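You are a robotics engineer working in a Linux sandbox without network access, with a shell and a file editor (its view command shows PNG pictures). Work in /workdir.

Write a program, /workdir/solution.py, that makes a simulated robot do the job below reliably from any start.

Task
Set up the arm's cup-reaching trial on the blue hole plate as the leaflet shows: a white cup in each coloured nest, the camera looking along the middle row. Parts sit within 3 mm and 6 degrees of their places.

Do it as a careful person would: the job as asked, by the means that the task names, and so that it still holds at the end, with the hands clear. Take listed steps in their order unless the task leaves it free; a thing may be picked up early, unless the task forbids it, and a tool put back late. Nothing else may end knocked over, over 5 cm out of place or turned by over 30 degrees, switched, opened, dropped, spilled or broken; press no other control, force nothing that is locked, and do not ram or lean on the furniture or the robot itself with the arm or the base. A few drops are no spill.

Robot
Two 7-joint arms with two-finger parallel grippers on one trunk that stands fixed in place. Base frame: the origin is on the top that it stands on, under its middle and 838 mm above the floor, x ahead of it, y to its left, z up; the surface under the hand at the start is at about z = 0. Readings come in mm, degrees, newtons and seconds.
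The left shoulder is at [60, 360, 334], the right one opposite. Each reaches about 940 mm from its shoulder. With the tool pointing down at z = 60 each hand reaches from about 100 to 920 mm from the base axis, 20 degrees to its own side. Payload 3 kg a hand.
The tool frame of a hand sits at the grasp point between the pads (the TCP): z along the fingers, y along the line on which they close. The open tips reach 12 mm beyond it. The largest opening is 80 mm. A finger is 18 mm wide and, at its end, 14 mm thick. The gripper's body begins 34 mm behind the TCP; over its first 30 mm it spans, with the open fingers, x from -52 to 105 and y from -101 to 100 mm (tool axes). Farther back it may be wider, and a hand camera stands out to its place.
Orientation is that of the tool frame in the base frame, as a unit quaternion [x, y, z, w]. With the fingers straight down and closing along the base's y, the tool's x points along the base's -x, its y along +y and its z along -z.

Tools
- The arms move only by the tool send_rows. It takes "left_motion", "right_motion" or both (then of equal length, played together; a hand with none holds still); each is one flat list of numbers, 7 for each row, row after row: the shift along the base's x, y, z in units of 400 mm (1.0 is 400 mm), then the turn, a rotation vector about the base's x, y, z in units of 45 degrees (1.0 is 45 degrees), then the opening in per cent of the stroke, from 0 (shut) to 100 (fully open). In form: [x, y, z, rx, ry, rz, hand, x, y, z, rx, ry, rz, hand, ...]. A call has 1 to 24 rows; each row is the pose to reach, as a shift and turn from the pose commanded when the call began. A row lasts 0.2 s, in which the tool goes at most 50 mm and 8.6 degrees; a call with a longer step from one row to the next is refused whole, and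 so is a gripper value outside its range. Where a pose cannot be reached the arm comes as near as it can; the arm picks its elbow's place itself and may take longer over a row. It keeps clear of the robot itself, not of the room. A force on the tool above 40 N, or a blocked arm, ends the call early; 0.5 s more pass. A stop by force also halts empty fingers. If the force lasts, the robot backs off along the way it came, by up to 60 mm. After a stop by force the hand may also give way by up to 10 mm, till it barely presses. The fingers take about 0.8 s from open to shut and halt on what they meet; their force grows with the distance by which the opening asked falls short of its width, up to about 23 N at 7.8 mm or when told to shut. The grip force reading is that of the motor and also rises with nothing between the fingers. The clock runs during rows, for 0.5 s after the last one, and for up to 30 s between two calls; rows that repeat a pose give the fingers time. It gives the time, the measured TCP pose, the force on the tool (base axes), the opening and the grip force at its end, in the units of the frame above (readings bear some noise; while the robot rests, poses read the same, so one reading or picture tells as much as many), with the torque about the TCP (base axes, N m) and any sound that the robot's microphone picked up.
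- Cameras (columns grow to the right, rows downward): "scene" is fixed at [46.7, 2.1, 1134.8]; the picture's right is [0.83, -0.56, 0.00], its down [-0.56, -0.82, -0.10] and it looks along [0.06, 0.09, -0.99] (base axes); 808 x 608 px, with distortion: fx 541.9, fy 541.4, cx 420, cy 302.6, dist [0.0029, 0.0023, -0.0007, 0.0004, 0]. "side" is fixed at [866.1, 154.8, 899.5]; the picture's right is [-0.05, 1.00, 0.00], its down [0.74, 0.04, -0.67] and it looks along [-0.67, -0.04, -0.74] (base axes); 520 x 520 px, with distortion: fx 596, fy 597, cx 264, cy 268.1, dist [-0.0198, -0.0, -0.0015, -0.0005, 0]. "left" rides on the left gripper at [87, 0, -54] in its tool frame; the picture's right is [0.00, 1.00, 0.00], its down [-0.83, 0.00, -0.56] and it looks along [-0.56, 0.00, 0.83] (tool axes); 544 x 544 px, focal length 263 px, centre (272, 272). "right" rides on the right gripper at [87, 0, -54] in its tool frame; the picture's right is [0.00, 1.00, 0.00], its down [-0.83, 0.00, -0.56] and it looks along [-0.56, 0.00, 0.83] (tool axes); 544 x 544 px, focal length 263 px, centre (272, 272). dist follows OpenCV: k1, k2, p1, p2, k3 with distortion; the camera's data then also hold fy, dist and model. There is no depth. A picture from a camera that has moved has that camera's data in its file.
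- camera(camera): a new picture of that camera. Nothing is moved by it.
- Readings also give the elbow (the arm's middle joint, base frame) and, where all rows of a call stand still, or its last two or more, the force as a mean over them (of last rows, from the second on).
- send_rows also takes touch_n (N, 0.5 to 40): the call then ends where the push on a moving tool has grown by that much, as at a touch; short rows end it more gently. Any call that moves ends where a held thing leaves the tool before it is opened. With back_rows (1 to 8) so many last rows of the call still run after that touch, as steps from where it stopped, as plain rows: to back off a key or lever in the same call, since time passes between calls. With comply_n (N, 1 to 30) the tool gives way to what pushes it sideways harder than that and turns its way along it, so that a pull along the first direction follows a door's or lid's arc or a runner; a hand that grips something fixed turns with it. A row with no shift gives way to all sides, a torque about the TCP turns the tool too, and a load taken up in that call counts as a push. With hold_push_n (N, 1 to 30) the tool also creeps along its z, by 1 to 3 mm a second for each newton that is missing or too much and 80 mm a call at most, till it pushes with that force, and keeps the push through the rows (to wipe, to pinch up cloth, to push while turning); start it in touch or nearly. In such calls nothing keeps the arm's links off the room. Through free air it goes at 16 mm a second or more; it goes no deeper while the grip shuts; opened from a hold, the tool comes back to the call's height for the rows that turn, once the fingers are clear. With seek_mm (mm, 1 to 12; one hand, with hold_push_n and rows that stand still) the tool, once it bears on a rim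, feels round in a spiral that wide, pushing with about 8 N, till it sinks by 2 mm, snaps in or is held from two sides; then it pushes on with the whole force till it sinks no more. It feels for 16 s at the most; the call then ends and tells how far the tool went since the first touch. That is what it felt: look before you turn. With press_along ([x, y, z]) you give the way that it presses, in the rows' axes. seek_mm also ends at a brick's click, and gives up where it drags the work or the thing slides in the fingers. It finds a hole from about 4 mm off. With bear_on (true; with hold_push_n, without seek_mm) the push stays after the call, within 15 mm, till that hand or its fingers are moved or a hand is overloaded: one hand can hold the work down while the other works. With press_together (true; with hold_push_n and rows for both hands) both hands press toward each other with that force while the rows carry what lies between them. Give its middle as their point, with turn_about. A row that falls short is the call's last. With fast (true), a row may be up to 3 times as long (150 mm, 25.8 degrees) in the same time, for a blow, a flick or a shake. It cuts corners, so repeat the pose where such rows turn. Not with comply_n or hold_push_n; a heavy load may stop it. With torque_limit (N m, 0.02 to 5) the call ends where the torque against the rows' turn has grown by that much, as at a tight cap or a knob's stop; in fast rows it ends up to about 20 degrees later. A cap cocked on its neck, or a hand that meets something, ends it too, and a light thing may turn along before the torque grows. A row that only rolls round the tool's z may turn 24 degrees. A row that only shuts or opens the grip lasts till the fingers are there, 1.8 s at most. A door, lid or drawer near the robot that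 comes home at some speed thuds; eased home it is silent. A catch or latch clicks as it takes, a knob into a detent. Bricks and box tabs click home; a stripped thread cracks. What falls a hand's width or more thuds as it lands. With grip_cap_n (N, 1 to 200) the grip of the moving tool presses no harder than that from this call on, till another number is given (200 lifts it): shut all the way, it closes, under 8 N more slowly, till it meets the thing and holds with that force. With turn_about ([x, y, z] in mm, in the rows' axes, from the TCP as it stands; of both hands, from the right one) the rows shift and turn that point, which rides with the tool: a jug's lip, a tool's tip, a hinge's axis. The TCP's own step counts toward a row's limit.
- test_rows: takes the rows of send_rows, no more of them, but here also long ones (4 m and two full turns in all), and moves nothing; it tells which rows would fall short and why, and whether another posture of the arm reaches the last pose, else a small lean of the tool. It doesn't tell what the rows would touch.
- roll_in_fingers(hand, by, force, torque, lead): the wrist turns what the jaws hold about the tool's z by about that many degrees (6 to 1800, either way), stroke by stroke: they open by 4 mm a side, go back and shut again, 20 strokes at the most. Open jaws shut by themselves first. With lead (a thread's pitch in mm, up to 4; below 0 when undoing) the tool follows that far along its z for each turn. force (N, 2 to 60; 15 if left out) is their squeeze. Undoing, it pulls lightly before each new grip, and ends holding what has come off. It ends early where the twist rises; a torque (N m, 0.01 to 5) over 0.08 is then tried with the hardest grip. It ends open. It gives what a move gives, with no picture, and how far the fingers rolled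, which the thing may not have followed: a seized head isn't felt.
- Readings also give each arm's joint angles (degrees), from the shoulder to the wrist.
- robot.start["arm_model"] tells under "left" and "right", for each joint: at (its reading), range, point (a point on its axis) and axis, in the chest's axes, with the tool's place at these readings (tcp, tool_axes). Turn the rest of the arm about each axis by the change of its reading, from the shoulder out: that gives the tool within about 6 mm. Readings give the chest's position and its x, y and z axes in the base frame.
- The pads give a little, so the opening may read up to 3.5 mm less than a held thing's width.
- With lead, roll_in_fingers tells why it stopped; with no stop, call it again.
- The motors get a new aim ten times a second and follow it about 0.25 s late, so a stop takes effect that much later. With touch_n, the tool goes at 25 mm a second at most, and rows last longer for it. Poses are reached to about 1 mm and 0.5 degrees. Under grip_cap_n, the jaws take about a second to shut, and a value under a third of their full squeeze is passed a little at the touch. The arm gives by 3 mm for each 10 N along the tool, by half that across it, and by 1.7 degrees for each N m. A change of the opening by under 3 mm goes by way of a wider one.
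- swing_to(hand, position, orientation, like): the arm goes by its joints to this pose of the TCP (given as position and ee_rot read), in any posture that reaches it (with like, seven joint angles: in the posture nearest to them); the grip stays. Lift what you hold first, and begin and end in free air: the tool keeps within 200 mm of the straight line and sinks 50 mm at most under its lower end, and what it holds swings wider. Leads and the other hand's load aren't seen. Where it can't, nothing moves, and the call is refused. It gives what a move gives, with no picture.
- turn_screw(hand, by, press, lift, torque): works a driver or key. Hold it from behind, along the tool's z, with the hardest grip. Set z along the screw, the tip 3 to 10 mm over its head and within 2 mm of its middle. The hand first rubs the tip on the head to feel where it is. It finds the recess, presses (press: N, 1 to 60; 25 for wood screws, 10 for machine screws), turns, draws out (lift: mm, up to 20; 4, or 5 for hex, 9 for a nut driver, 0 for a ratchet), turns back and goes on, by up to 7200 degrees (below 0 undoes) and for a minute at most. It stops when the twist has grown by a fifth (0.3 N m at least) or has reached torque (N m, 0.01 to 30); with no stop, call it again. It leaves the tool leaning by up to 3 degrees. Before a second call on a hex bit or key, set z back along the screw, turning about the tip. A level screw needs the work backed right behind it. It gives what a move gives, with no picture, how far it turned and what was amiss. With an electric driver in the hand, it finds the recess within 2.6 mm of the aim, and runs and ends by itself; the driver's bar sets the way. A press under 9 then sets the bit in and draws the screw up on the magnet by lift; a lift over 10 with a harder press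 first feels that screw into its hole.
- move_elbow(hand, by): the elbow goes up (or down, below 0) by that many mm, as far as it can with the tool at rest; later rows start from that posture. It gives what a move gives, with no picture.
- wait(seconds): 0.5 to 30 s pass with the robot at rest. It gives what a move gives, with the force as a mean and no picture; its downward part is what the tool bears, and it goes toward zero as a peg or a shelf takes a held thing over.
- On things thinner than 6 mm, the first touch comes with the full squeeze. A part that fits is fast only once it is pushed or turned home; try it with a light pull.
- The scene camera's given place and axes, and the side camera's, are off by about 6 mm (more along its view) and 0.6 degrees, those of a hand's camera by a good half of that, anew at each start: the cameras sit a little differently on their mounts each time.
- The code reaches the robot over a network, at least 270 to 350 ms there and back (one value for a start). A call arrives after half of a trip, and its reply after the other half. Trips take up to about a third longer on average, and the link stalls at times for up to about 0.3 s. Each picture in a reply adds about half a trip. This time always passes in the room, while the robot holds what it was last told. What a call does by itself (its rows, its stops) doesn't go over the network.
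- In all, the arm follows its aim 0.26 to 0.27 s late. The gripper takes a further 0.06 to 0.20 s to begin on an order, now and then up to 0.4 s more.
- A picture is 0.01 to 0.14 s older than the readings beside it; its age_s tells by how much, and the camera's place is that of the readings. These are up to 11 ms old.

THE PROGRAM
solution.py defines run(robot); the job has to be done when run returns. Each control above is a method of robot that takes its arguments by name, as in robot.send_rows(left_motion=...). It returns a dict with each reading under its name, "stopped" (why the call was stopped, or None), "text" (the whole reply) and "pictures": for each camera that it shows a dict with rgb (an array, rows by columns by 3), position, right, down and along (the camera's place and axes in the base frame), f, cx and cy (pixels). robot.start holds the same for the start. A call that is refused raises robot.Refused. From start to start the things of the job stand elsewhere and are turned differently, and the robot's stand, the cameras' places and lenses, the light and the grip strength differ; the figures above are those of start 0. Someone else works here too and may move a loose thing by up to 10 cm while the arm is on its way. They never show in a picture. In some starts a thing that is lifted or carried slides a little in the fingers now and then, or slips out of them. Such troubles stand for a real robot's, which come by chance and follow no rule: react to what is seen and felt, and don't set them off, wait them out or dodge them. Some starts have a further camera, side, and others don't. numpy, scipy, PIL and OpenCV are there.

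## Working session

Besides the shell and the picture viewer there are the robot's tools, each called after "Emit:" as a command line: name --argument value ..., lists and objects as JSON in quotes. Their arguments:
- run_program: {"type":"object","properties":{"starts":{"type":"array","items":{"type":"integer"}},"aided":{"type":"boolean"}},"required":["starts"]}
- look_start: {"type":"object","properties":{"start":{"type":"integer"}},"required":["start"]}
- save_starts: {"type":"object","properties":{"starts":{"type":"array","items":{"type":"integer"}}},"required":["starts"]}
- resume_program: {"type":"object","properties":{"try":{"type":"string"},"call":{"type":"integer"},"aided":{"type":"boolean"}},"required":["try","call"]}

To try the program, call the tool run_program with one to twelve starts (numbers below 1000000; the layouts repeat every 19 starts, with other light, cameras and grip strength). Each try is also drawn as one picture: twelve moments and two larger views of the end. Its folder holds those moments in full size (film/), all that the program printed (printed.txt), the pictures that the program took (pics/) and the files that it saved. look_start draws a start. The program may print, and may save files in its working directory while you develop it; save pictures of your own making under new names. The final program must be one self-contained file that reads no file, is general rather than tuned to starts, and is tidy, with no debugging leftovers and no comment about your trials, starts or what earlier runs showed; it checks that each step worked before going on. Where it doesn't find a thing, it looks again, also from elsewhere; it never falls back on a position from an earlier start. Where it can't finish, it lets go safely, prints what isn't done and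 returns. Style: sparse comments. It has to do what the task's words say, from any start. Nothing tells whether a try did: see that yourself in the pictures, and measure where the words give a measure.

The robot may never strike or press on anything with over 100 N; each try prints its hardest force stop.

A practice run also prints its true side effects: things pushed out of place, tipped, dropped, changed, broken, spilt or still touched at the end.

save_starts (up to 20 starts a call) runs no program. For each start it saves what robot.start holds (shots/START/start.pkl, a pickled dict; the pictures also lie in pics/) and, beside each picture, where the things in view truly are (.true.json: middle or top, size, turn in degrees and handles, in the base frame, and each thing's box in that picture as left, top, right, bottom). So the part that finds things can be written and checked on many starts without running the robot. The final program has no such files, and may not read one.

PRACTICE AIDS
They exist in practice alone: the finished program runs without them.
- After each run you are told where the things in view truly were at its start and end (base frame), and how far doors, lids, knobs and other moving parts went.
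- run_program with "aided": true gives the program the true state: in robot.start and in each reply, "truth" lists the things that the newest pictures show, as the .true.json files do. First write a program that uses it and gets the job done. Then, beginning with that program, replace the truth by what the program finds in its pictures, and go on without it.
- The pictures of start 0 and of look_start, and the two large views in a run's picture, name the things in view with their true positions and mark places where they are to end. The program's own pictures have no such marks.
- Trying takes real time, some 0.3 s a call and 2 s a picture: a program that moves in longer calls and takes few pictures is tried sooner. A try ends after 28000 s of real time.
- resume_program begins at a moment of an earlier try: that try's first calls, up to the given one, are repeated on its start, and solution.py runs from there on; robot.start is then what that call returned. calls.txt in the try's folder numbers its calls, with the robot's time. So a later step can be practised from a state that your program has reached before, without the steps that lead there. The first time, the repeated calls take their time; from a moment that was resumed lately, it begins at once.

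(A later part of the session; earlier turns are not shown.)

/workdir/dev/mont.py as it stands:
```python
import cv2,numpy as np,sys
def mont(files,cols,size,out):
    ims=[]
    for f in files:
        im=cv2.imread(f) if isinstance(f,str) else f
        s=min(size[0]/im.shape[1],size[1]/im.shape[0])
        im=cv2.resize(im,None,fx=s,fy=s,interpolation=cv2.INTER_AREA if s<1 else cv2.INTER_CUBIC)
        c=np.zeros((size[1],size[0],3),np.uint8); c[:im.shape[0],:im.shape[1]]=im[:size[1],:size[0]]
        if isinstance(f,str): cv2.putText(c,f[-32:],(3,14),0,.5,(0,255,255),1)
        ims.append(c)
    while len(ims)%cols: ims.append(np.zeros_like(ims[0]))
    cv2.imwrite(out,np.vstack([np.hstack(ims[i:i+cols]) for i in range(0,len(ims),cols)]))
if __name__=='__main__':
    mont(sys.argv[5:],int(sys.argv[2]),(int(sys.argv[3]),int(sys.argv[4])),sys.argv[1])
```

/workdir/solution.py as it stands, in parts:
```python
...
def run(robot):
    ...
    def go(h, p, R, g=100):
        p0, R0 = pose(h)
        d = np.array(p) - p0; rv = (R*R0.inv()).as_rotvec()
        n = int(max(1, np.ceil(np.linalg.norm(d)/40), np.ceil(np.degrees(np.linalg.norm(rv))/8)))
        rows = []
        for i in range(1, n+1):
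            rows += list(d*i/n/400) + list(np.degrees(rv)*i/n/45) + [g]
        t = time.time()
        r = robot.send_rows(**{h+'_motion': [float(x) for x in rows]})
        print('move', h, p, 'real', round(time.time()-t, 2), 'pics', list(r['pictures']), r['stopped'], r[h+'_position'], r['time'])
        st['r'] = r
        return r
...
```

View /workdir/dev/m1.png

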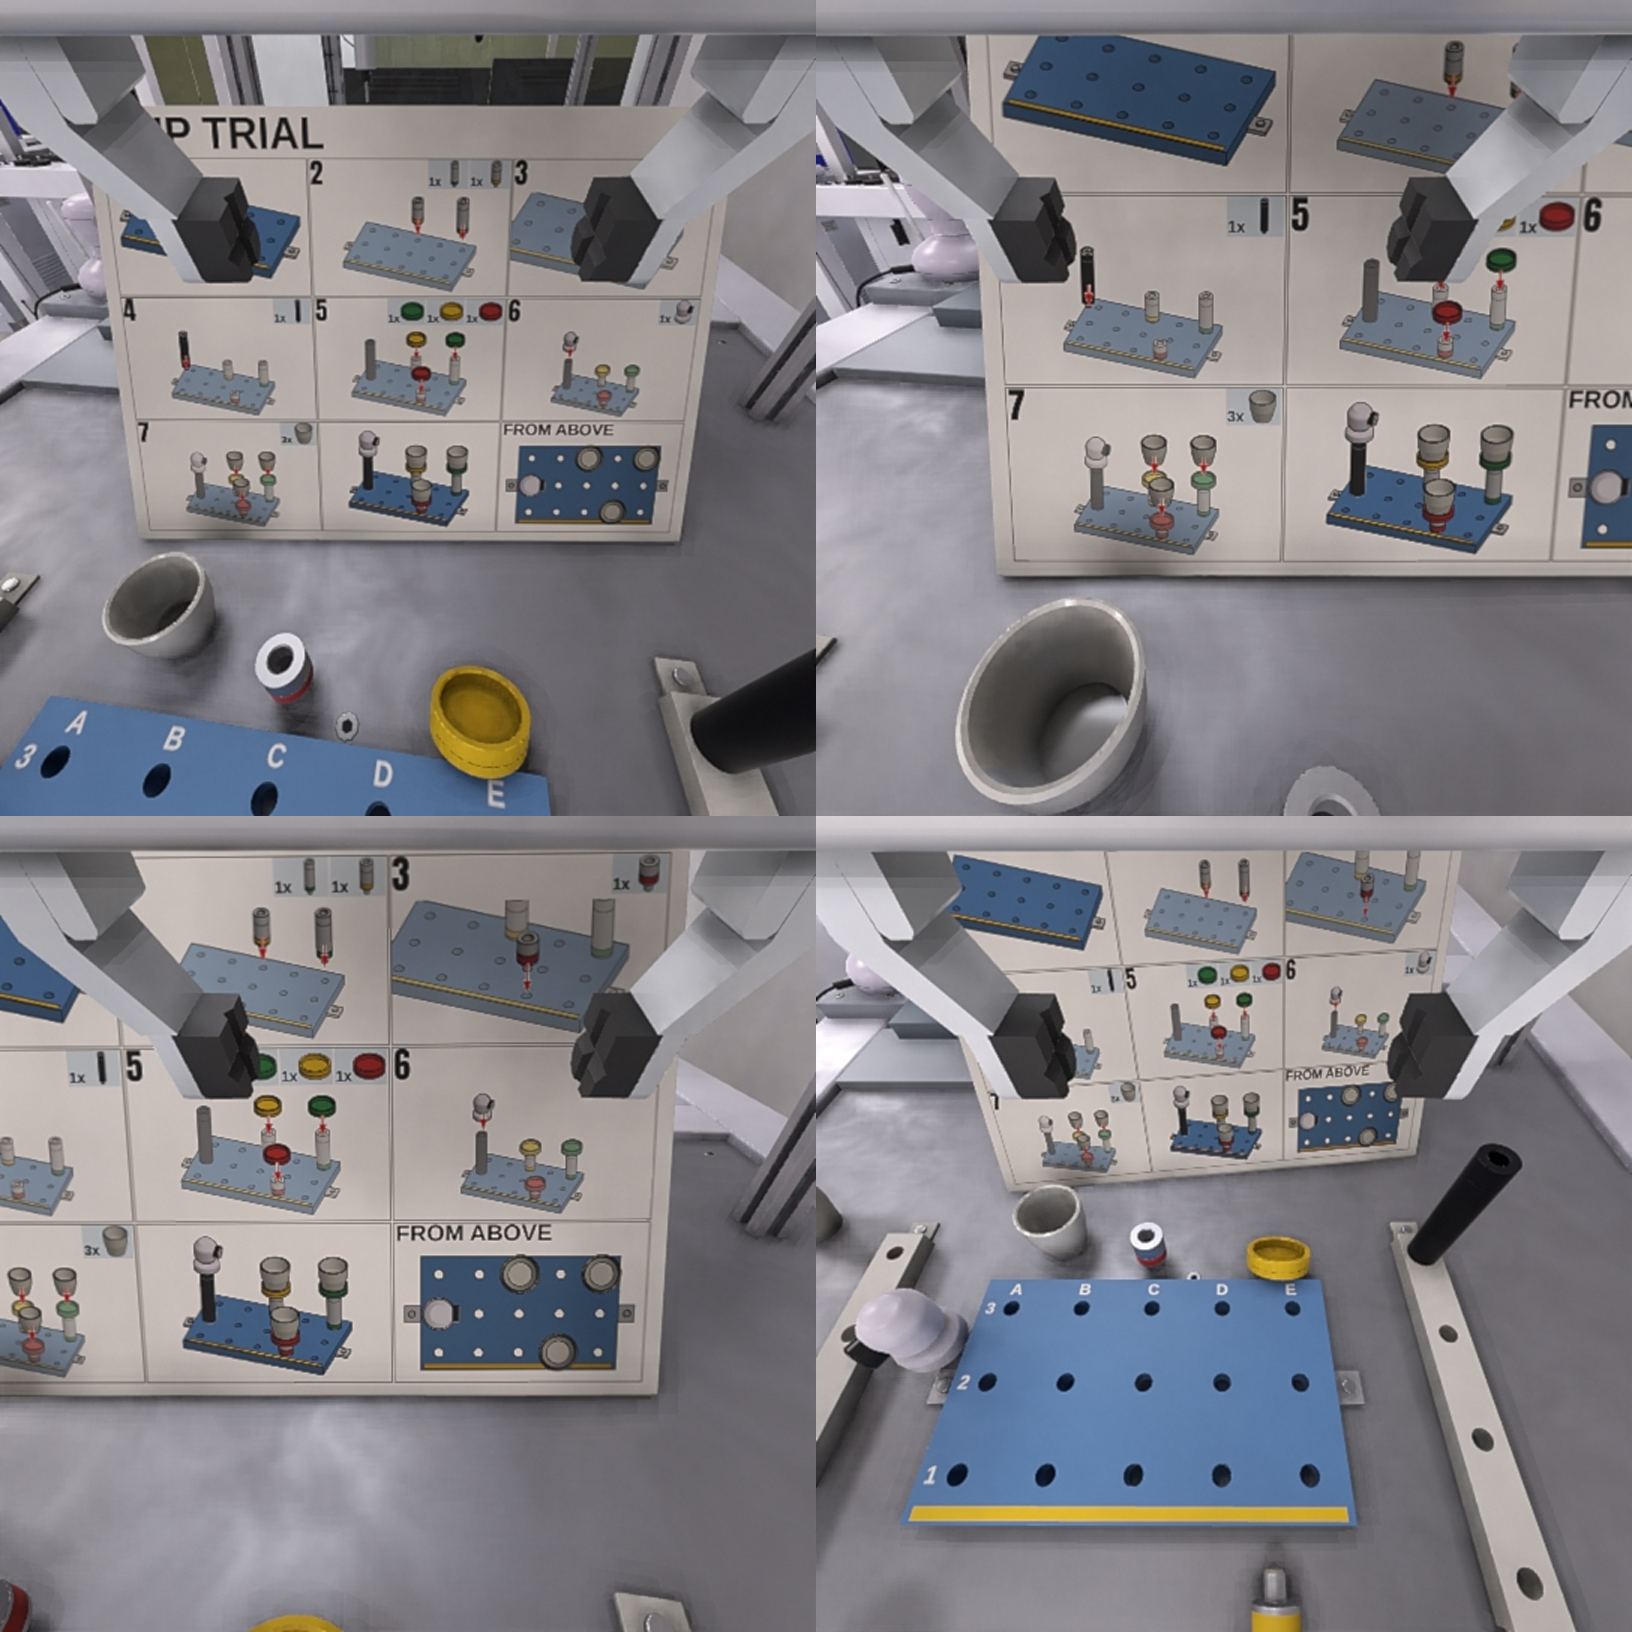

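```bash
cd /workdir
cat > dev/cv.py <<'E'
import numpy as np, cv2, json, pickle
def load(path):
    c=json.load(open(path+'.json')); c={k:(np.array(v,float) if isinstance(v,list) else v) for k,v in c.items()}
    c['rgb']=cv2.imread(path+'.png')[:,:,::-1].copy(); return c
def proj(c,P):
    P=np.asarray(P,float)-c['position']; z=P@c['along']; x=P@c['right']/z; y=P@c['down']/z
    if 'dist' in c:
        k1,k2,p1,p2,k3=c['dist']; r=x*x+y*y; s=1+r*(k1+r*(k2+r*k3))
        x,y=x*s+2*p1*x*y+p2*(r+2*x*x), y*s+p1*(r+2*y*y)+2*p2*x*y
    return np.stack([c['cx']+c['f']*x,c['cy']+c.get('fy',c['f'])*y],-1)
def ray(c,uv):
    uv=np.asarray(uv,float); x=(uv[...,0]-c['cx'])/c['f']; y=(uv[...,1]-c['cy'])/c.get('fy',c['f'])
    return x[...,None]*c['right']+y[...,None]*c['down']+c['along']
def onz(c,uv,z):
    d=ray(c,uv); return c['position']+d*((z-c['position'][2])/d[...,2])[...,None]
def warp(c,P):
    uv=proj(c,P).astype(np.float32); return cv2.remap(c['rgb'],uv[...,0],uv[...,1],cv2.INTER_CUBIC)
def truth(i): return json.load(open(f'/workdir/shots/{i}/pics/000_scene.true.json'))['things']
def start(i): return pickle.load(open(f'/workdir/shots/{i}/start.pkl','rb'))
E
python3 - <<'E'
import sys; sys.path.insert(0,'dev')
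from cv import *; from mont import mont
ims=[]
for i in range(19):
    s=start(i); L=[t for t in truth(i) if t['name']=='leaflet'][0]
    a=np.radians(L['yaw']); u=np.array([np.cos(a),np.sin(a),0]); w=np.array([-np.sin(a),np.cos(a),0])
    o=np.array(L['centre']);o[2]=0; o=o-w*96; v=w*190+[0,0,265]; v/=np.linalg.norm(v)
    U,V=np.meshgrid(np.arange(-90,220,1.),np.arange(215,-5,-1.))
    P=o+U[...,None]*u+V[...,None]*v
    best=None
    for k in ('scene','right'):
        im=warp(s['pictures'][k],P)
        h=cv2.cvtColor(im[120:,150:],cv2.COLOR_RGB2HSV); sc=((h[...,0]>95)&(h[...,0]<115)&(h[...,1]>90)).sum()*(1.3 if k=='right' else 1)
        if best is None or sc>best[0]: best=(sc,im)
    im=best[1][:,:,::-1].copy(); cv2.putText(im,str(i),(3,20),0,.7,(0,0,255),2); ims.append(im)
mont(ims,5,(310,220),'dev/m1.png')
E
```

```text
(no output)
```

View /workdir/dev/m1.png

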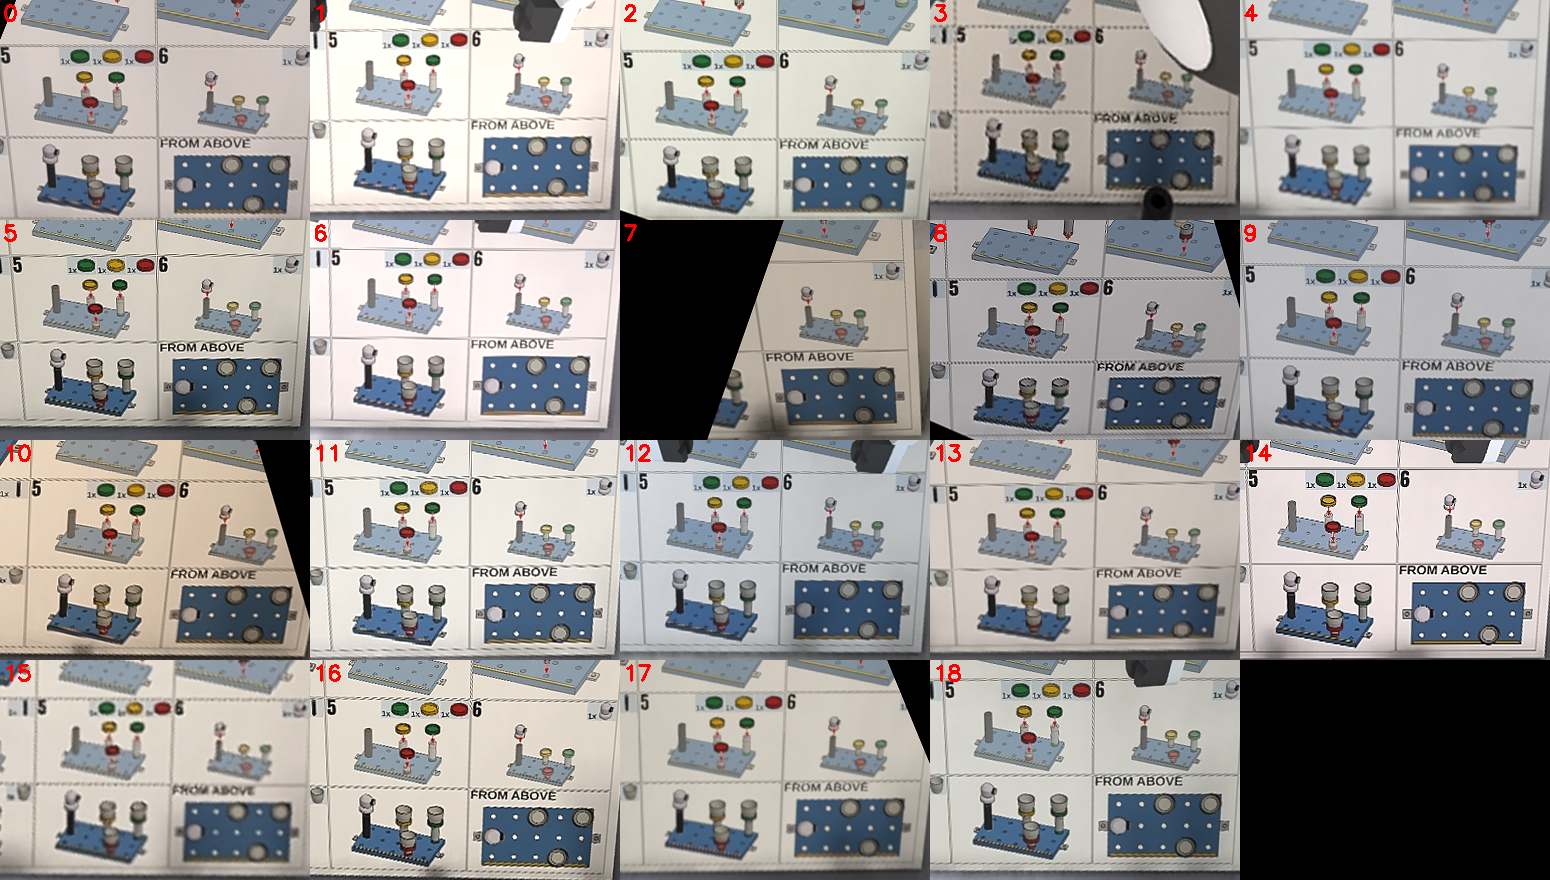

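```bash
cd /workdir
cat > dev/exlib.py <<'E'
import time, pickle
import numpy as np
from scipy.spatial.transform import Rotation as Rot
D = Rot.from_quat([0, 1, 0, 0])
def ori(yaw=0, pitch=0, roll=0):
    return Rot.from_euler('z', yaw, degrees=True)*Rot.from_euler('y', -pitch, degrees=True)*Rot.from_euler('x', roll, degrees=True)*D
class H:
    def __init__(s, robot):
        s.rb = robot; s.r = robot.start; s.cmd = {}; s.g = {}
        for h in ('left', 'right'):
            s.cmd[h] = s.pose(h); s.g[h] = 100 if s.r[h+'_width'] > 78 else 0
    def pose(s, h):
        return np.array(s.r[h+'_position'], float), Rot.from_quat(s.r[h+'_ee_rot'])
    def show(s, h, tag=''):
        r = s.r
        extra = {k: v for k, v in r.items() if not k.startswith(('left_', 'right_', 'chest', 'right joints', 'left joints')) and k not in ('text', 'pictures', 'truth', 'stopped', 'time')}
        print(tag, h, 't', r['time'], r['stopped'], r[h+'_position'], np.round((s.pose(h)[1]*s.cmd[h][1].inv()).as_rotvec(degrees=True), 1), 'F', r.get(h+'_mean force', r[h+'_contact_force']), 'T', r[h+'_ft_torque'], 'w', r[h+'_width'], r[h+'_grip_force'], extra or '')
    def go(s, h, p=None, R=None, g=None, v=35, **kw):
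        p0, R0 = s.cmd[h]
        p = p0 if p is None else np.array(p, float); R = R0 if R is None else R
        if g is not None: s.g[h] = g
        d = p - p0; rv = (R*R0.inv()).as_rotvec(degrees=True)
        n = int(max(1, np.ceil(1.5*np.linalg.norm(d)/v), np.ceil(1.5*np.linalg.norm(rv)/8)))
        if n > 24:
            s.go(h, p0+d/2, Rot.from_rotvec(rv/2, degrees=True)*R0, v=v, **kw)
            return s.go(h, p, R, v=v, **kw)
        rows = []
        for i in range(1, n+1):
            t = i/n; t = t*t*(3-2*t)
            rows += list(d*t/400) + list(rv*t/45) + [s.g[h]]
        s.r = s.rb.send_rows(**{h+'_motion': [float(x) for x in rows]}, **kw)
        s.cmd[h] = (p, R)
        s.show(h, 'go %s' % p.round(1))
        if s.r['stopped'] or np.linalg.norm(s.pose(h)[0]-p) > 5: s.cmd[h] = s.pose(h)
        return s.r
    def rows(s, h, n=1, **kw):
        s.r = s.rb.send_rows(**{h+'_motion': [0, 0, 0, 0, 0, 0, s.g[h]]*n}, **kw); s.show(h, 'rows %s' % kw); s.cmd[h] = s.pose(h); return s.r
    def wait(s, h, t=.5):
        s.r = s.rb.wait(seconds=t); s.show(h, 'wait')
    def snap(s, c):
        r = s.rb.camera(camera=c); return r
    def look(s, h, target, dist, yaw, pitch=0, off=(0, 0)):
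        R = ori(yaw, pitch); a = R.apply([-.562, 0, .827]); 
        a = a + off[0]*R.apply([0, 1, 0]) + off[1]*R.apply([-.827, 0, -.562]); a /= np.linalg.norm(a)
        p = np.array(target) - a*dist - R.apply([87, 0, -54])
        s.go(h, p, R); return s.snap(h)
    def thing(s, name, k=0):
        return [t for t in s.r['truth'] if t['name'] == name][k]
E
cat > dev/ex.py <<'E'
def run(robot):
    s = H(robot)
    s.go('right', [600, -75, 380]); s.go('right', [330, -100, 300], ori(0))
    s.go('left', [400, 380, 380])
    # hand seen by the other hand
    s.go('right', [330, -60, 330], ori(0))
    s.go('left', [330, 200, 290], ori(-90, 55)); s.snap('left')
    s.go('left', [330, 300, 330], ori(-90, 55)); s.snap('left')
    s.go('right', [330, -20, 330], ori(90)); s.snap('left')
    s.go('right', [330, -60, 330], ori(0))
    s.go('left', [400, 380, 300], ori(0))
    # mast from above
    s.go('right', [440, -165, 230], ori(0, -20)); s.go('right', [470, -165, 165], ori(0, -20)); s.snap('right')
    s.go('right', [415, -165, 150], ori(0, 0)); s.snap('right')
    s.go('right', [415, -165, 200], ori(0, 0))
    s.go('right', [300, -25, 150], ori(0, 0)); s.snap('right')
    s.go('right', [330, 0, 80], ori(0, 0)); s.snap('right')
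    s.go('right', [220, -25, 50], ori(0, 0)); s.snap('right')
    s.go('right', [220, -25, 200], ori(0, 0)); s.go('right', [300, -300, 300], ori(0, 0))
    s.go('left', [360, 221, 130], ori(0, 0)); s.snap('left')
    s.go('left', [337, 221, 110], ori(-90, 0)); s.snap('left')
    s.go('left', [337, 250, 110], ori(-90, 30)); s.snap('left')
    s.go('left', [337, 250, 150], ori(0, 0));
    s.go('left', [310, 221, 110], ori(0, 30)); s.snap('left')
    s.go('left', [250, 400, 110], ori(0, 30))
    s.go('left', [270, 400, 50], ori(0, 30)); s.snap('left')
    s.go('left', [420, 385, 100], ori(0, 30));
    s.go('left', [420, 385, 70], ori(0, 30)); s.snap('left')
E
cat dev/exlib.py dev/ex.py > solution.py
```

```text
(no output)
```

Emit:
run_program --starts '[0]'

```text
start 0: the program ran to its end; ended at 76 s after 41 calls; force stops 0; side effects: none; picture: runs/004_start0/film.png
truly, at the start (base frame, mm): short post middle [416.0, 66.0, 22.0], turned -50.0 degrees; red cup nest middle [298.0, 400.0, 15.0], turned 6.0 degrees; white trial cup middle [138.0, 195.0, 25.0], turned 92.0 degrees; medium post middle [176.0, -25.0, 13.0], turned -91.0 degrees; yellow cup nest middle [406.0, -42.0, 14.0], turned -82.0 degrees; white trial cup middle [452.0, 385.0, 25.0], turned 59.0 degrees; tall post middle [21.0, -126.0, 47.0], turned 143.0 degrees; green cup nest middle [100.0, 11.0, 15.0], turned 111.0 degrees; white trial cup middle [437.0, 149.0, 25.0], turned -3.0 degrees; camera mast middle [415.0, -165.0, 69.0], turned -90.0 degrees; white trial camera middle [337.0, 221.0, 39.0], turned -121.0 degrees; leaflet middle [613.0, 21.0, 133.0], turned -83.0 degrees
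truly, at the end (base frame, mm): short post middle [416.0, 66.0, 22.0], turned -50.0 degrees; red cup nest middle [298.0, 400.0, 15.0], turned 6.0 degrees; white trial cup middle [138.0, 195.0, 25.0], turned 92.0 degrees; medium post middle [176.0, -25.0, 13.0], turned -91.0 degrees; yellow cup nest middle [406.0, -42.0, 14.0], turned -82.0 degrees; white trial cup middle [452.0, 385.0, 25.0], turned 59.0 degrees; tall post middle [21.0, -126.0, 47.0], turned 143.0 degrees; green cup nest middle [100.0, 11.0, 15.0], turned 111.0 degrees; white trial cup middle [437.0, 149.0, 25.0], turned -3.0 degrees; camera mast middle [415.0, -165.0, 69.0], turned -90.0 degrees; white trial camera middle [337.0, 221.0, 39.0], turned -121.0 degrees; leaflet middle [613.0, 21.0, 133.0], turned -83.0 degrees
0.1 -0.2 -0.2] F [-0.2, 0.2, 0.7] T [-0.03, -0.01, 0.02] w 80.0 0.0 
go [330.   0.  80.] right t 42.9 None [329.7, 0.3, 79.9] [-0.1 -0.1 -0.2] F [-0.6, 0.0, 0.5] T [0.0, 0.01, -0.01] w 80.0 0.1 
go [220. -25.  50.] right t 45.4 None [220.7, -25.2, 49.2] [ 0.  -0.2 -0.2] F [-0.6, 0.2, -0.5] T [-0.02, 0.0, 0.02] w 80.0 0.1 
go [220. -25. 200.] right t 48.1 None [218.7, -24.7, 198.7] [ 0.  -0.2 -0.2] F [-0.2, 0.4, 0.4] T [0.03, -0.03, 0.0] w 80.0 0.0 
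go [ 300. -300.  300.] right t 51.8 None [300.7, -299.4, 298.8] [ 0.1 -0.1 -0.2] F [0.3, 0.5, -0.8] T [0.0, 0.01, -0.01] w 80.0 0.2 
go [360. 221. 130.] left t 54.8 None [358.9, 221.1, 129.0] [0.1 0.  0. ] F [0.8, -0.3, 0.2] T [0.02, -0.02, 0.0] w 79.9 0.0 
go [337. 221. 110.] left t 59.5 None [336.6, 221.6, 109.9] [ 0.2  0.  -0.1] F [-1.2, 0.2, 0.3] T [-0.02, 0.0, -0.03] w 79.9 0.0 
go [337. 250. 110.] left t 62.2 None [336.6, 250.7, 109.5] [ 0.1 -0.3 -0.1] F [0.9, 0.0, -0.5] T [-0.01, -0.03, -0.01] w 79.9 0.1 
go [337. 250. 150.] left t 67.3 None [336.6, 250.8, 149.8] [-0.1  0.   0. ] F [-0.5, -0.6, 0.2] T [0.02, 0.0, 0.0] w 79.9 0.0 
go [310. 221. 110.] left t 69.2 None [326.5, 240.3, 134.3] [-0.  18.7  0.1] F [-1.1, 0.2, -0.3] T [-0.01, 0.02, -0.01] w 79.9 0.2 {'left hand out of reach, approached as far as the arm can': 'row 3 (row 3: joint 4 at its end (1 is at the shoulder); short by 7.0 mm and 4.0 degrees)'}
go [250. 400. 110.] left t 70.8 None [326.5, 240.3, 134.3] [-0.  18.7  0.1] F [0.1, 0.0, -0.7] T [0.0, 0.0, -0.01] w 79.9 0.1 {'left hand out of reach, approached as far as the arm can': 'row 1 (row 1: joint 4 at its end (1 is at the shoulder); short by 7.0 mm and 1.0 degrees)'}
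go [270. 400.  50.] left t 71.8 None [327.8, 242.0, 132.9] [-0.1 18.7  0.1] F [0.6, -0.5, 1.3] T [-0.03, 0.02, -0.02] w 79.9 0.0 {'left hand out of reach, approached as far as the arm can': 'row 1 (row 1: joint 4 at its end (1 is at the shoulder); short by 5.0 mm and 1.0 degrees)'}
go [420. 385. 100.] left t 74.0 None [369.4, 305.5, 118.5] [ 0.2 10.1  0.2] F [-0.2, -1.0, -0.4] T [0.03, 0.02, 0.03] w 79.9 0.1 {'left hand out of reach, approached as far as the arm can': "row 4 (row 4: the arm would meet the robot's body; short by 10.0 mm and 1.0 degrees)"}
go [420. 385.  70.] left t 75.0 None [369.1, 305.5, 118.6] [ 0.2 10.1  0.2] F [0.1, 0.2, -0.1] T [0.01, 0.01, -0.02] w 79.9 0.1 {'left hand out of reach, approached as far as the arm can': "row 1 (row 1: the arm would meet the robot's body; short by 11.0 mm and 1.0 degrees)"}
```

```bash
cd /workdir; ls runs/004_start0/pics/*.png | tail -n +5 | tr '\n' ' '; python3 - <<'E'
import cv2,sys,glob
sys.path.insert(0,'dev')
from mont import mont
fs=sorted(glob.glob('runs/004_start0/pics/*.png'))[4:]
ims=[cv2.imread(f)[::-1,::-1].copy() for f in fs]
mont(ims[:12],4,(400,400),'dev/m1.png')
E
```

```text
runs/004_start0/pics/008_left.png runs/004_start0/pics/010_left.png runs/004_start0/pics/013_left.png runs/004_start0/pics/019_right.png runs/004_start0/pics/022_right.png runs/004_start0/pics/025_right.png runs/004_start0/pics/028_right.png runs/004_start0/pics/030_right.png runs/004_start0/pics/036_left.png runs/004_start0/pics/038_left.png runs/004_start0/pics/041_left.png runs/004_start0/pics/045_left.png runs/004_start0/pics/048_left.png runs/004_start0/pics/052_left.png 
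```

View /workdir/dev/m1.png

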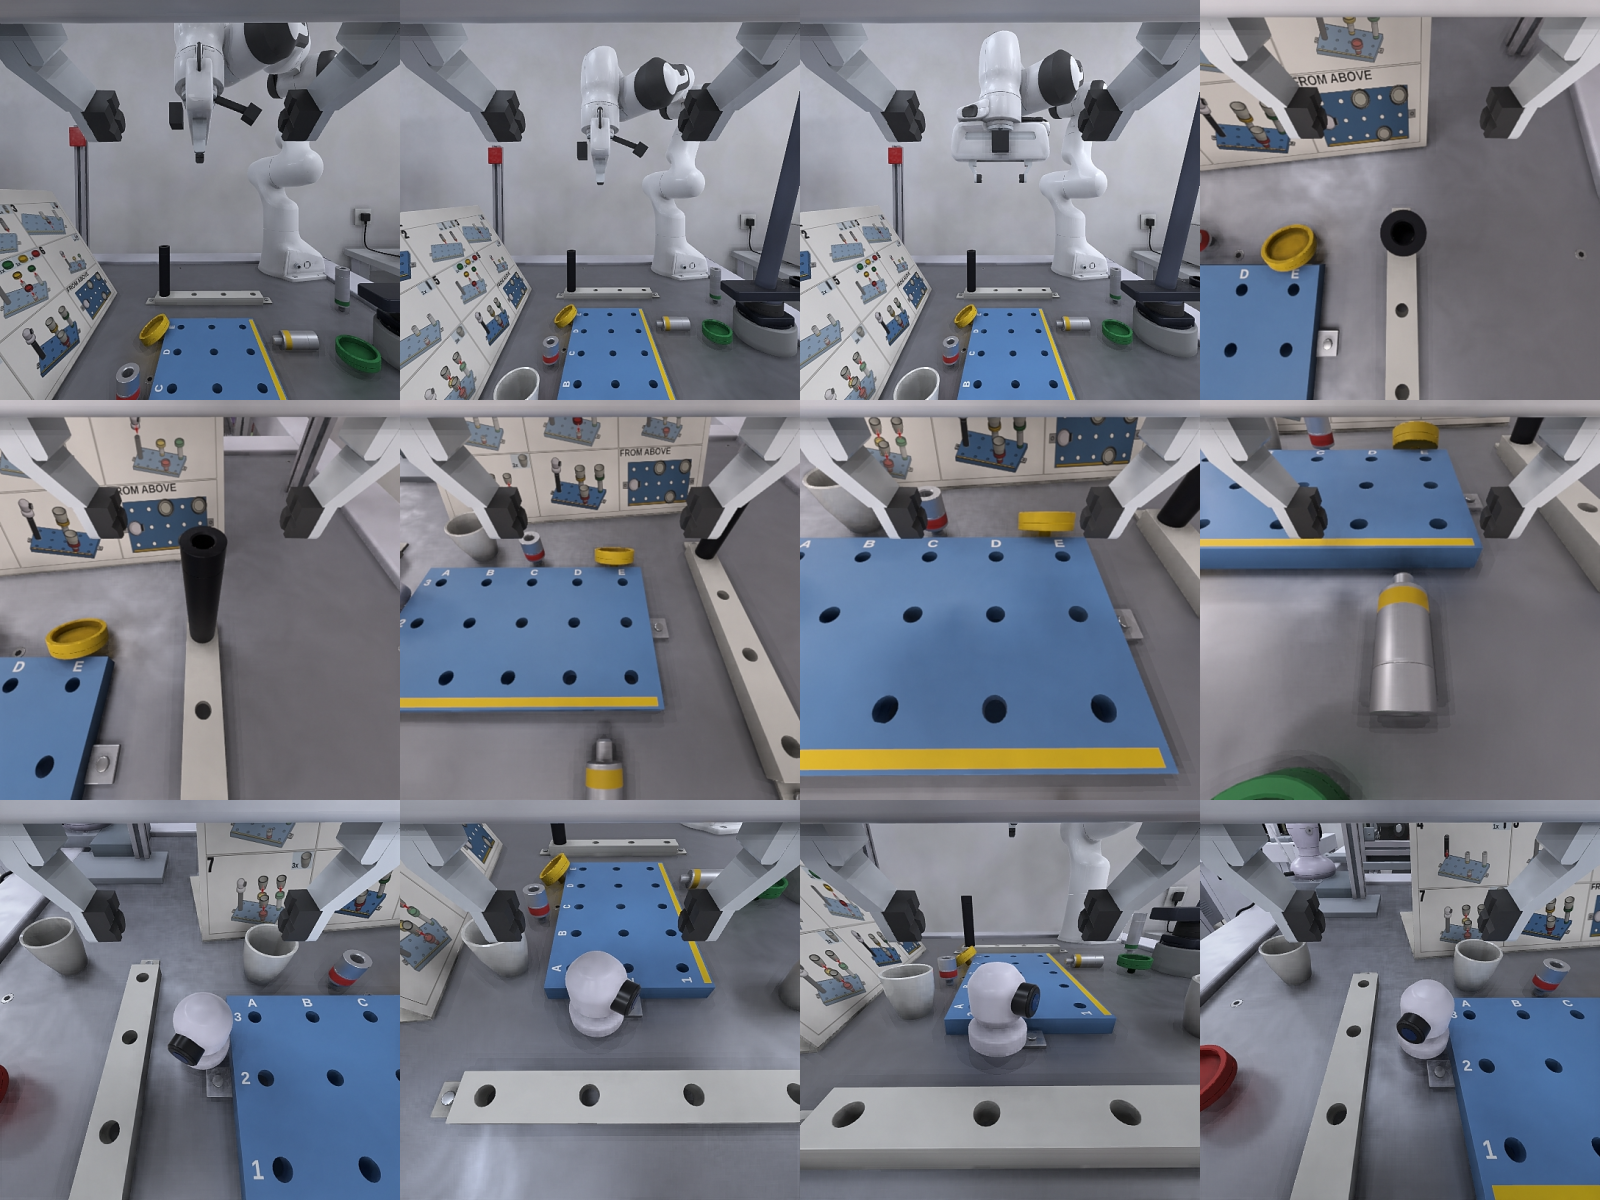

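```bash
cd /workdir; cat > dev/ortho.py <<'E'
from cv import *
def ortho(c,o,u,v,ur,vr,s=4,grid=10,gamma=1):
    o,u,v=map(lambda a:np.array(a,float),(o,u,v))
    U,V=np.meshgrid(np.arange(ur[0],ur[1],1/s),np.arange(vr[1],vr[0],-1/s))
    im=warp(c,o+U[...,None]*u+V[...,None]*v)[:,:,::-1].copy()
    im=(255*(im/255.)**gamma).astype(np.uint8)
    ov=im.copy()
    for a in range(int(np.ceil(ur[0]/grid))*grid,int(ur[1]),grid):
        x=int((a-ur[0])*s); cv2.line(ov,(x,0),(x,im.shape[0]),(0,255,0),1); cv2.putText(im,str(a),(x+1,10),0,.33,(0,0,255),1);cv2.putText(ov,str(a),(x+1,10),0,.33,(0,0,255),1)
    for a in range(int(np.ceil(vr[0]/grid))*grid,int(vr[1]),grid):
        y=int((vr[1]-a)*s); cv2.line(ov,(0,y),(im.shape[1],y),(0,255,0),1); cv2.putText(im,str(a),(1,y-1),0,.33,(0,0,255),1);cv2.putText(ov,str(a),(1,y-1),0,.33,(0,0,255),1)
    return cv2.addWeighted(im,.75,ov,.25,0)
E
python3 - <<'E'
import sys; sys.path.insert(0,'dev')
from ortho import *; from mont import mont
p='runs/004_start0/pics/'
a=ortho(load(p+'010_left'),[330,-60,330],[-1,0,0],[0,0,1],(-110,190),(-20,330),s=2.2,grid=20)
b=ortho(load(p+'013_left'),[330,-20,330],[-1,0,0],[0,0,1],(-150,150),(-20,330),s=2.2,grid=20)
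c=load(p+'022_right')['rgb'][300:420,90:200][::-1,::-1,::-1]
c=(255*(c/255.)**.5).astype(np.uint8)
cv2.imwrite('dev/m1.png',np.hstack([a,b,cv2.resize(c,(350,a.shape[0]*0+385),interpolation=cv2.INTER_CUBIC).repeat(1,0).tolist()+[[[0,0,0]]*350]*(a.shape[0]-385)]).astype(np.uint8))
a=ortho(load(p+'041_left'),[337,221,0],[-1,0,0],[0,0,1],(-40,40),(-10,90),s=6,grid=10)
b=ortho(load(p+'030_right'),[176,-25,13],[0,-1,0],[1,0,0],(-30,30),(-50,50),s=6,grid=10)
d=ortho(load(p+'019_right'),[415,-165,133],[0,-1,0],[1,0,0],(-20,20),(-25,25),s=12,grid=5,gamma=.5)
cv2.imwrite('dev/m2.png',np.hstack([a,b,d]))
E
```

```text
(no output)
```

View /workdir/dev/m1.png

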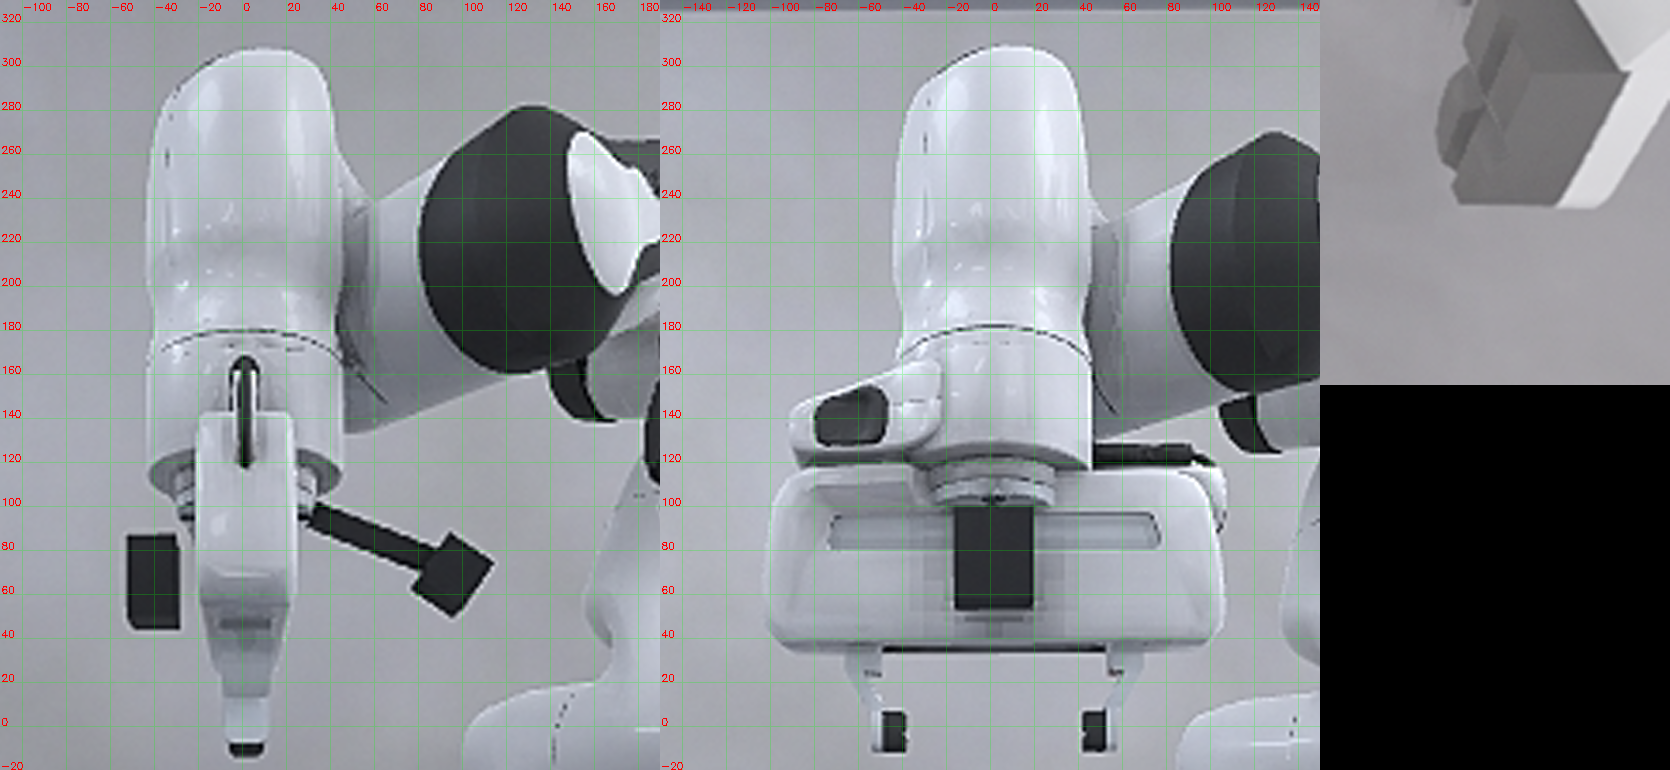

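View /workdir/dev/m2.png

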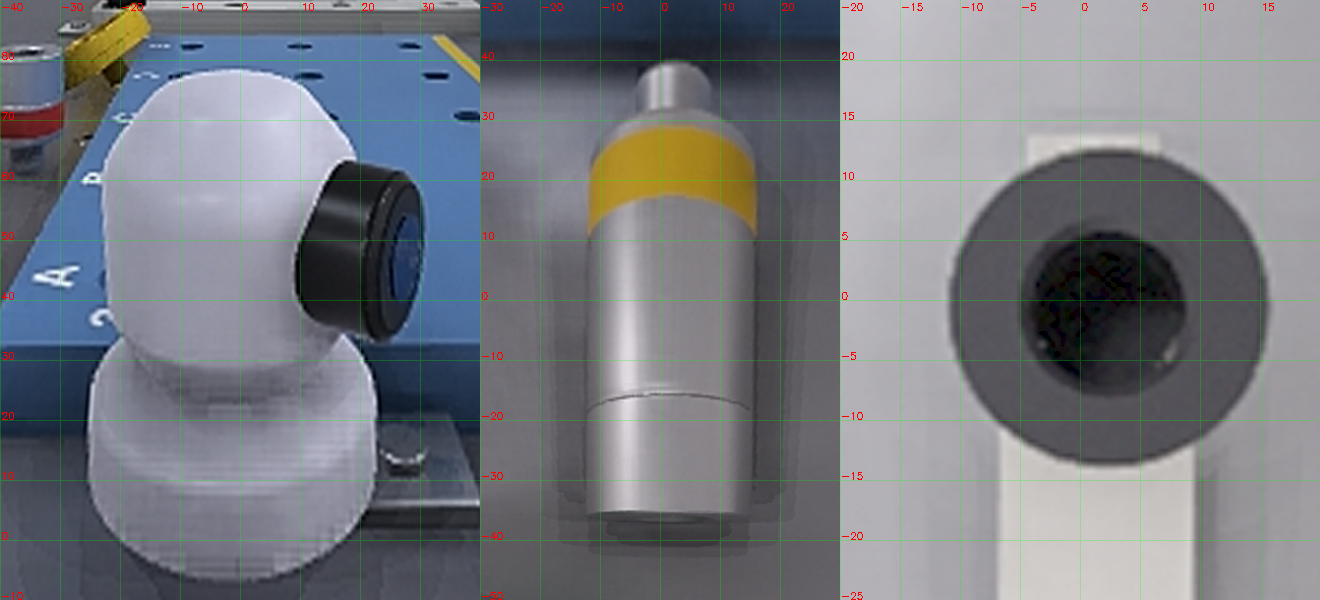

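```bash
cd /workdir
cat > dev/cal0.py <<'E'
import sys; sys.path.insert(0,'dev')
from cv import *
from scipy.optimize import least_squares
from scipy.spatial.transform import Rotation as Rot
def holes(c,P0,z):
    out=[]
    for k,p in enumerate(P0):
        U,V=np.meshgrid(np.arange(-16,16.01,.25),np.arange(-16,16.01,.25))
        P=np.stack([p[0]+U,p[1]+V,U*0+z],-1); uv=proj(c,P)
        if uv.min()<1 or uv.max()>542: continue
        g=warp(c,P).astype(float); b=g[...,2]
        bl=(g[...,2]>g[...,0]*1.3)&(b>.8*np.median(b))
        if bl.mean()<.6: continue
        m=(b<.62*np.median(b)).astype(np.uint8)
        n,l,st,ce=cv2.connectedComponentsWithStats(m)
        if n<2: continue
        j=1+np.argmax(st[1:,4]); a=st[j,4]/16
        if not 100<a<180: continue
        q=np.array([p[0]-16+ce[j,0]/4,p[1]-16+ce[j,1]/4,z]); out.append((k,proj(c,q),2*np.sqrt(a/np.pi)))
    return out
G=np.array([[i-1,2-j] for i in range(3) for j in range(5)],float)
for hand,fs in (('right',['003_start0/pics/013']+['004_start0/pics/'+n for n in('019','022','025','028','030')]),('left',['004_start0/pics/'+n for n in('008','010','013','036','038','041','045')])):
    cs=[load('runs/'+f+'_'+hand) for f in fs]
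    obs=[holes(c,G*55+[310,60],20) for c in cs]
    print([len(o) for o in obs],np.mean([h[2] for o in obs for h in o]))
    def res(x):
        r=[]
        for c,o in zip(cs,obs):
            if not o: continue
            M=np.stack([c['right'],c['down'],c['along']],1); M2=M@Rot.from_rotvec(x[3:6]).as_matrix()
            d=dict(c,position=c['position']+M@x[:3],right=M2[:,0],down=M2[:,1],along=M2[:,2]); d['cx']=c['cx']+x[11];d['cy']=c['cy']+x[11]; d['f']=c['f']*(1+x[12])
            P=Rot.from_euler('z',x[9]).apply(np.c_[G[[h[0] for h in o]]*x[10],np.zeros(len(o))])+x[6:9]
            r.append((proj(d,P)-[h[1] for h in o]).ravel())
        return np.concatenate(r+[[x[11]+.5,x[12]*100]])
    s=least_squares(res,[0]*6+[310,60,20,0,55,0,0],loss='soft_l1',f_scale=.3)
    print(hand,s.x[:3].round(2),np.degrees(s.x[3:6]).round(2),s.x[6:].round(3),np.abs(s.fun).mean())
E
python3 dev/cal0.py
```

```text
[15, 4, 2, 13, 10, 7] 12.131650962386997
right [-59.63   0.53   5.34] [-0.1  -0.03  0.17] [ 3.11298e+02 -1.76500e+00  1.81370e+01 -2.00000e-03  5.50000e+01
 -3.72000e-01 -1.00000e-03] 0.06939816748307744
[9, 10, 10, 6, 13, 2, 5] 12.038918092991779
left [0.67 1.6  4.02] [0.16 0.13 0.2 ] [ 3.09819e+02  5.99870e+01  1.86660e+01  1.00000e-03  5.49670e+01
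 -5.07000e-01  1.00000e-03] 0.06611217305249163
```

```bash
cd /workdir
cat > dev/ex.py <<'E'
def run(robot):
    s = H(robot); h = 'right'
    s.go(h, [600, -75, 380]); s.go(h, [400, -100, 300], ori(0))
    s.go('left', [400, 380, 380]); s.go('left', [450, 260, 330], ori(-90, 55))
    def show():
        s.go(h, [400, 30, 200], ori(90)); s.go(h, [450, 30, 300], ori(90)); s.wait(h, 1); s.snap(h)
        s.go('left', [450, 110, 325], ori(-90, 55)); s.snap('left'); s.go('left', [450, 260, 330], ori(-90, 55))
        s.go(h, [400, 30, 200], ori(90))
    def put(x, y, z, R):
        s.go(h, [x, y, z+60], R); s.go(h, [x, y, z+22], R); s.wait(h); s.snap(h)
        s.go(h, [x, y, z-4], R, v=6, touch_n=4); s.wait(h)
        s.rows(h, 4, hold_push_n=12, seek_mm=4); s.wait(h)
    # short post
    R = ori(90)
    s.go(h, [416, 66, 150], R, g=60); s.wait(h, 1); s.go(h, [416, 66, 36], R); s.snap(h)
    s.go(h, g=0); s.wait(h); s.go(h, [416, 66, 150]); show()
    put(255, 5, 40, R)
    s.go(h, g=60); s.go(h, [255, 5, 150]); s.snap(h); print(s.thing('short post'))
    # nest
    R = ori(90)
    s.go(h, [110, 11, 200], ori(0), g=90); s.go(h, [110, 11, 150], ori(180, 0)); s.go(h, [100, 11, 24]); s.snap(h)
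    s.go(h, g=0); s.wait(h); s.go(h, [110, 11, 150]); s.go(h, [250, 11, 150]); show()
    put(257, 5, 56, R)
    s.go(h, g=90); s.go(h, [255, 5, 150]); s.snap(h); print(s.thing('green cup nest'))
    # cup
    s.go(h, [437, 149, 150], ori(45), g=90); s.go(h, [437, 149, 36]); s.snap(h)
    s.go(h, g=0, grip_cap_n=8); s.wait(h); s.go(h, [437, 149, 150]); show()
    s.go(h, [255, 5, 150], R); s.go(h, [255, 5, 80], R, v=6, touch_n=3); s.wait(h)
    s.go(h, g=90); s.go(h, [255, 5, 190]); s.snap(h); print([t for t in s.r['truth'] if t['name'] == 'white trial cup'])
    # mast
    s.go(h, [415, -165, 190], ori(90), g=60); s.go(h, [415, -165, 118]); s.go(h, g=0, grip_cap_n=200); s.wait(h)
    s.go(h, [415, -165, 123], v=3); s.go(h, [415, -165, 128], v=3); s.go(h, [415, -165, 140], v=5); s.go(h, [415, -165, 200]); show()
    put(310, 172, 118, ori(90))
    s.go(h, g=60); s.go(h, [310, 170, 200]); s.snap(h); print(s.thing('camera mast'))
E
cat dev/exlib.py dev/ex.py > solution.py
```

```text
(no output)
```

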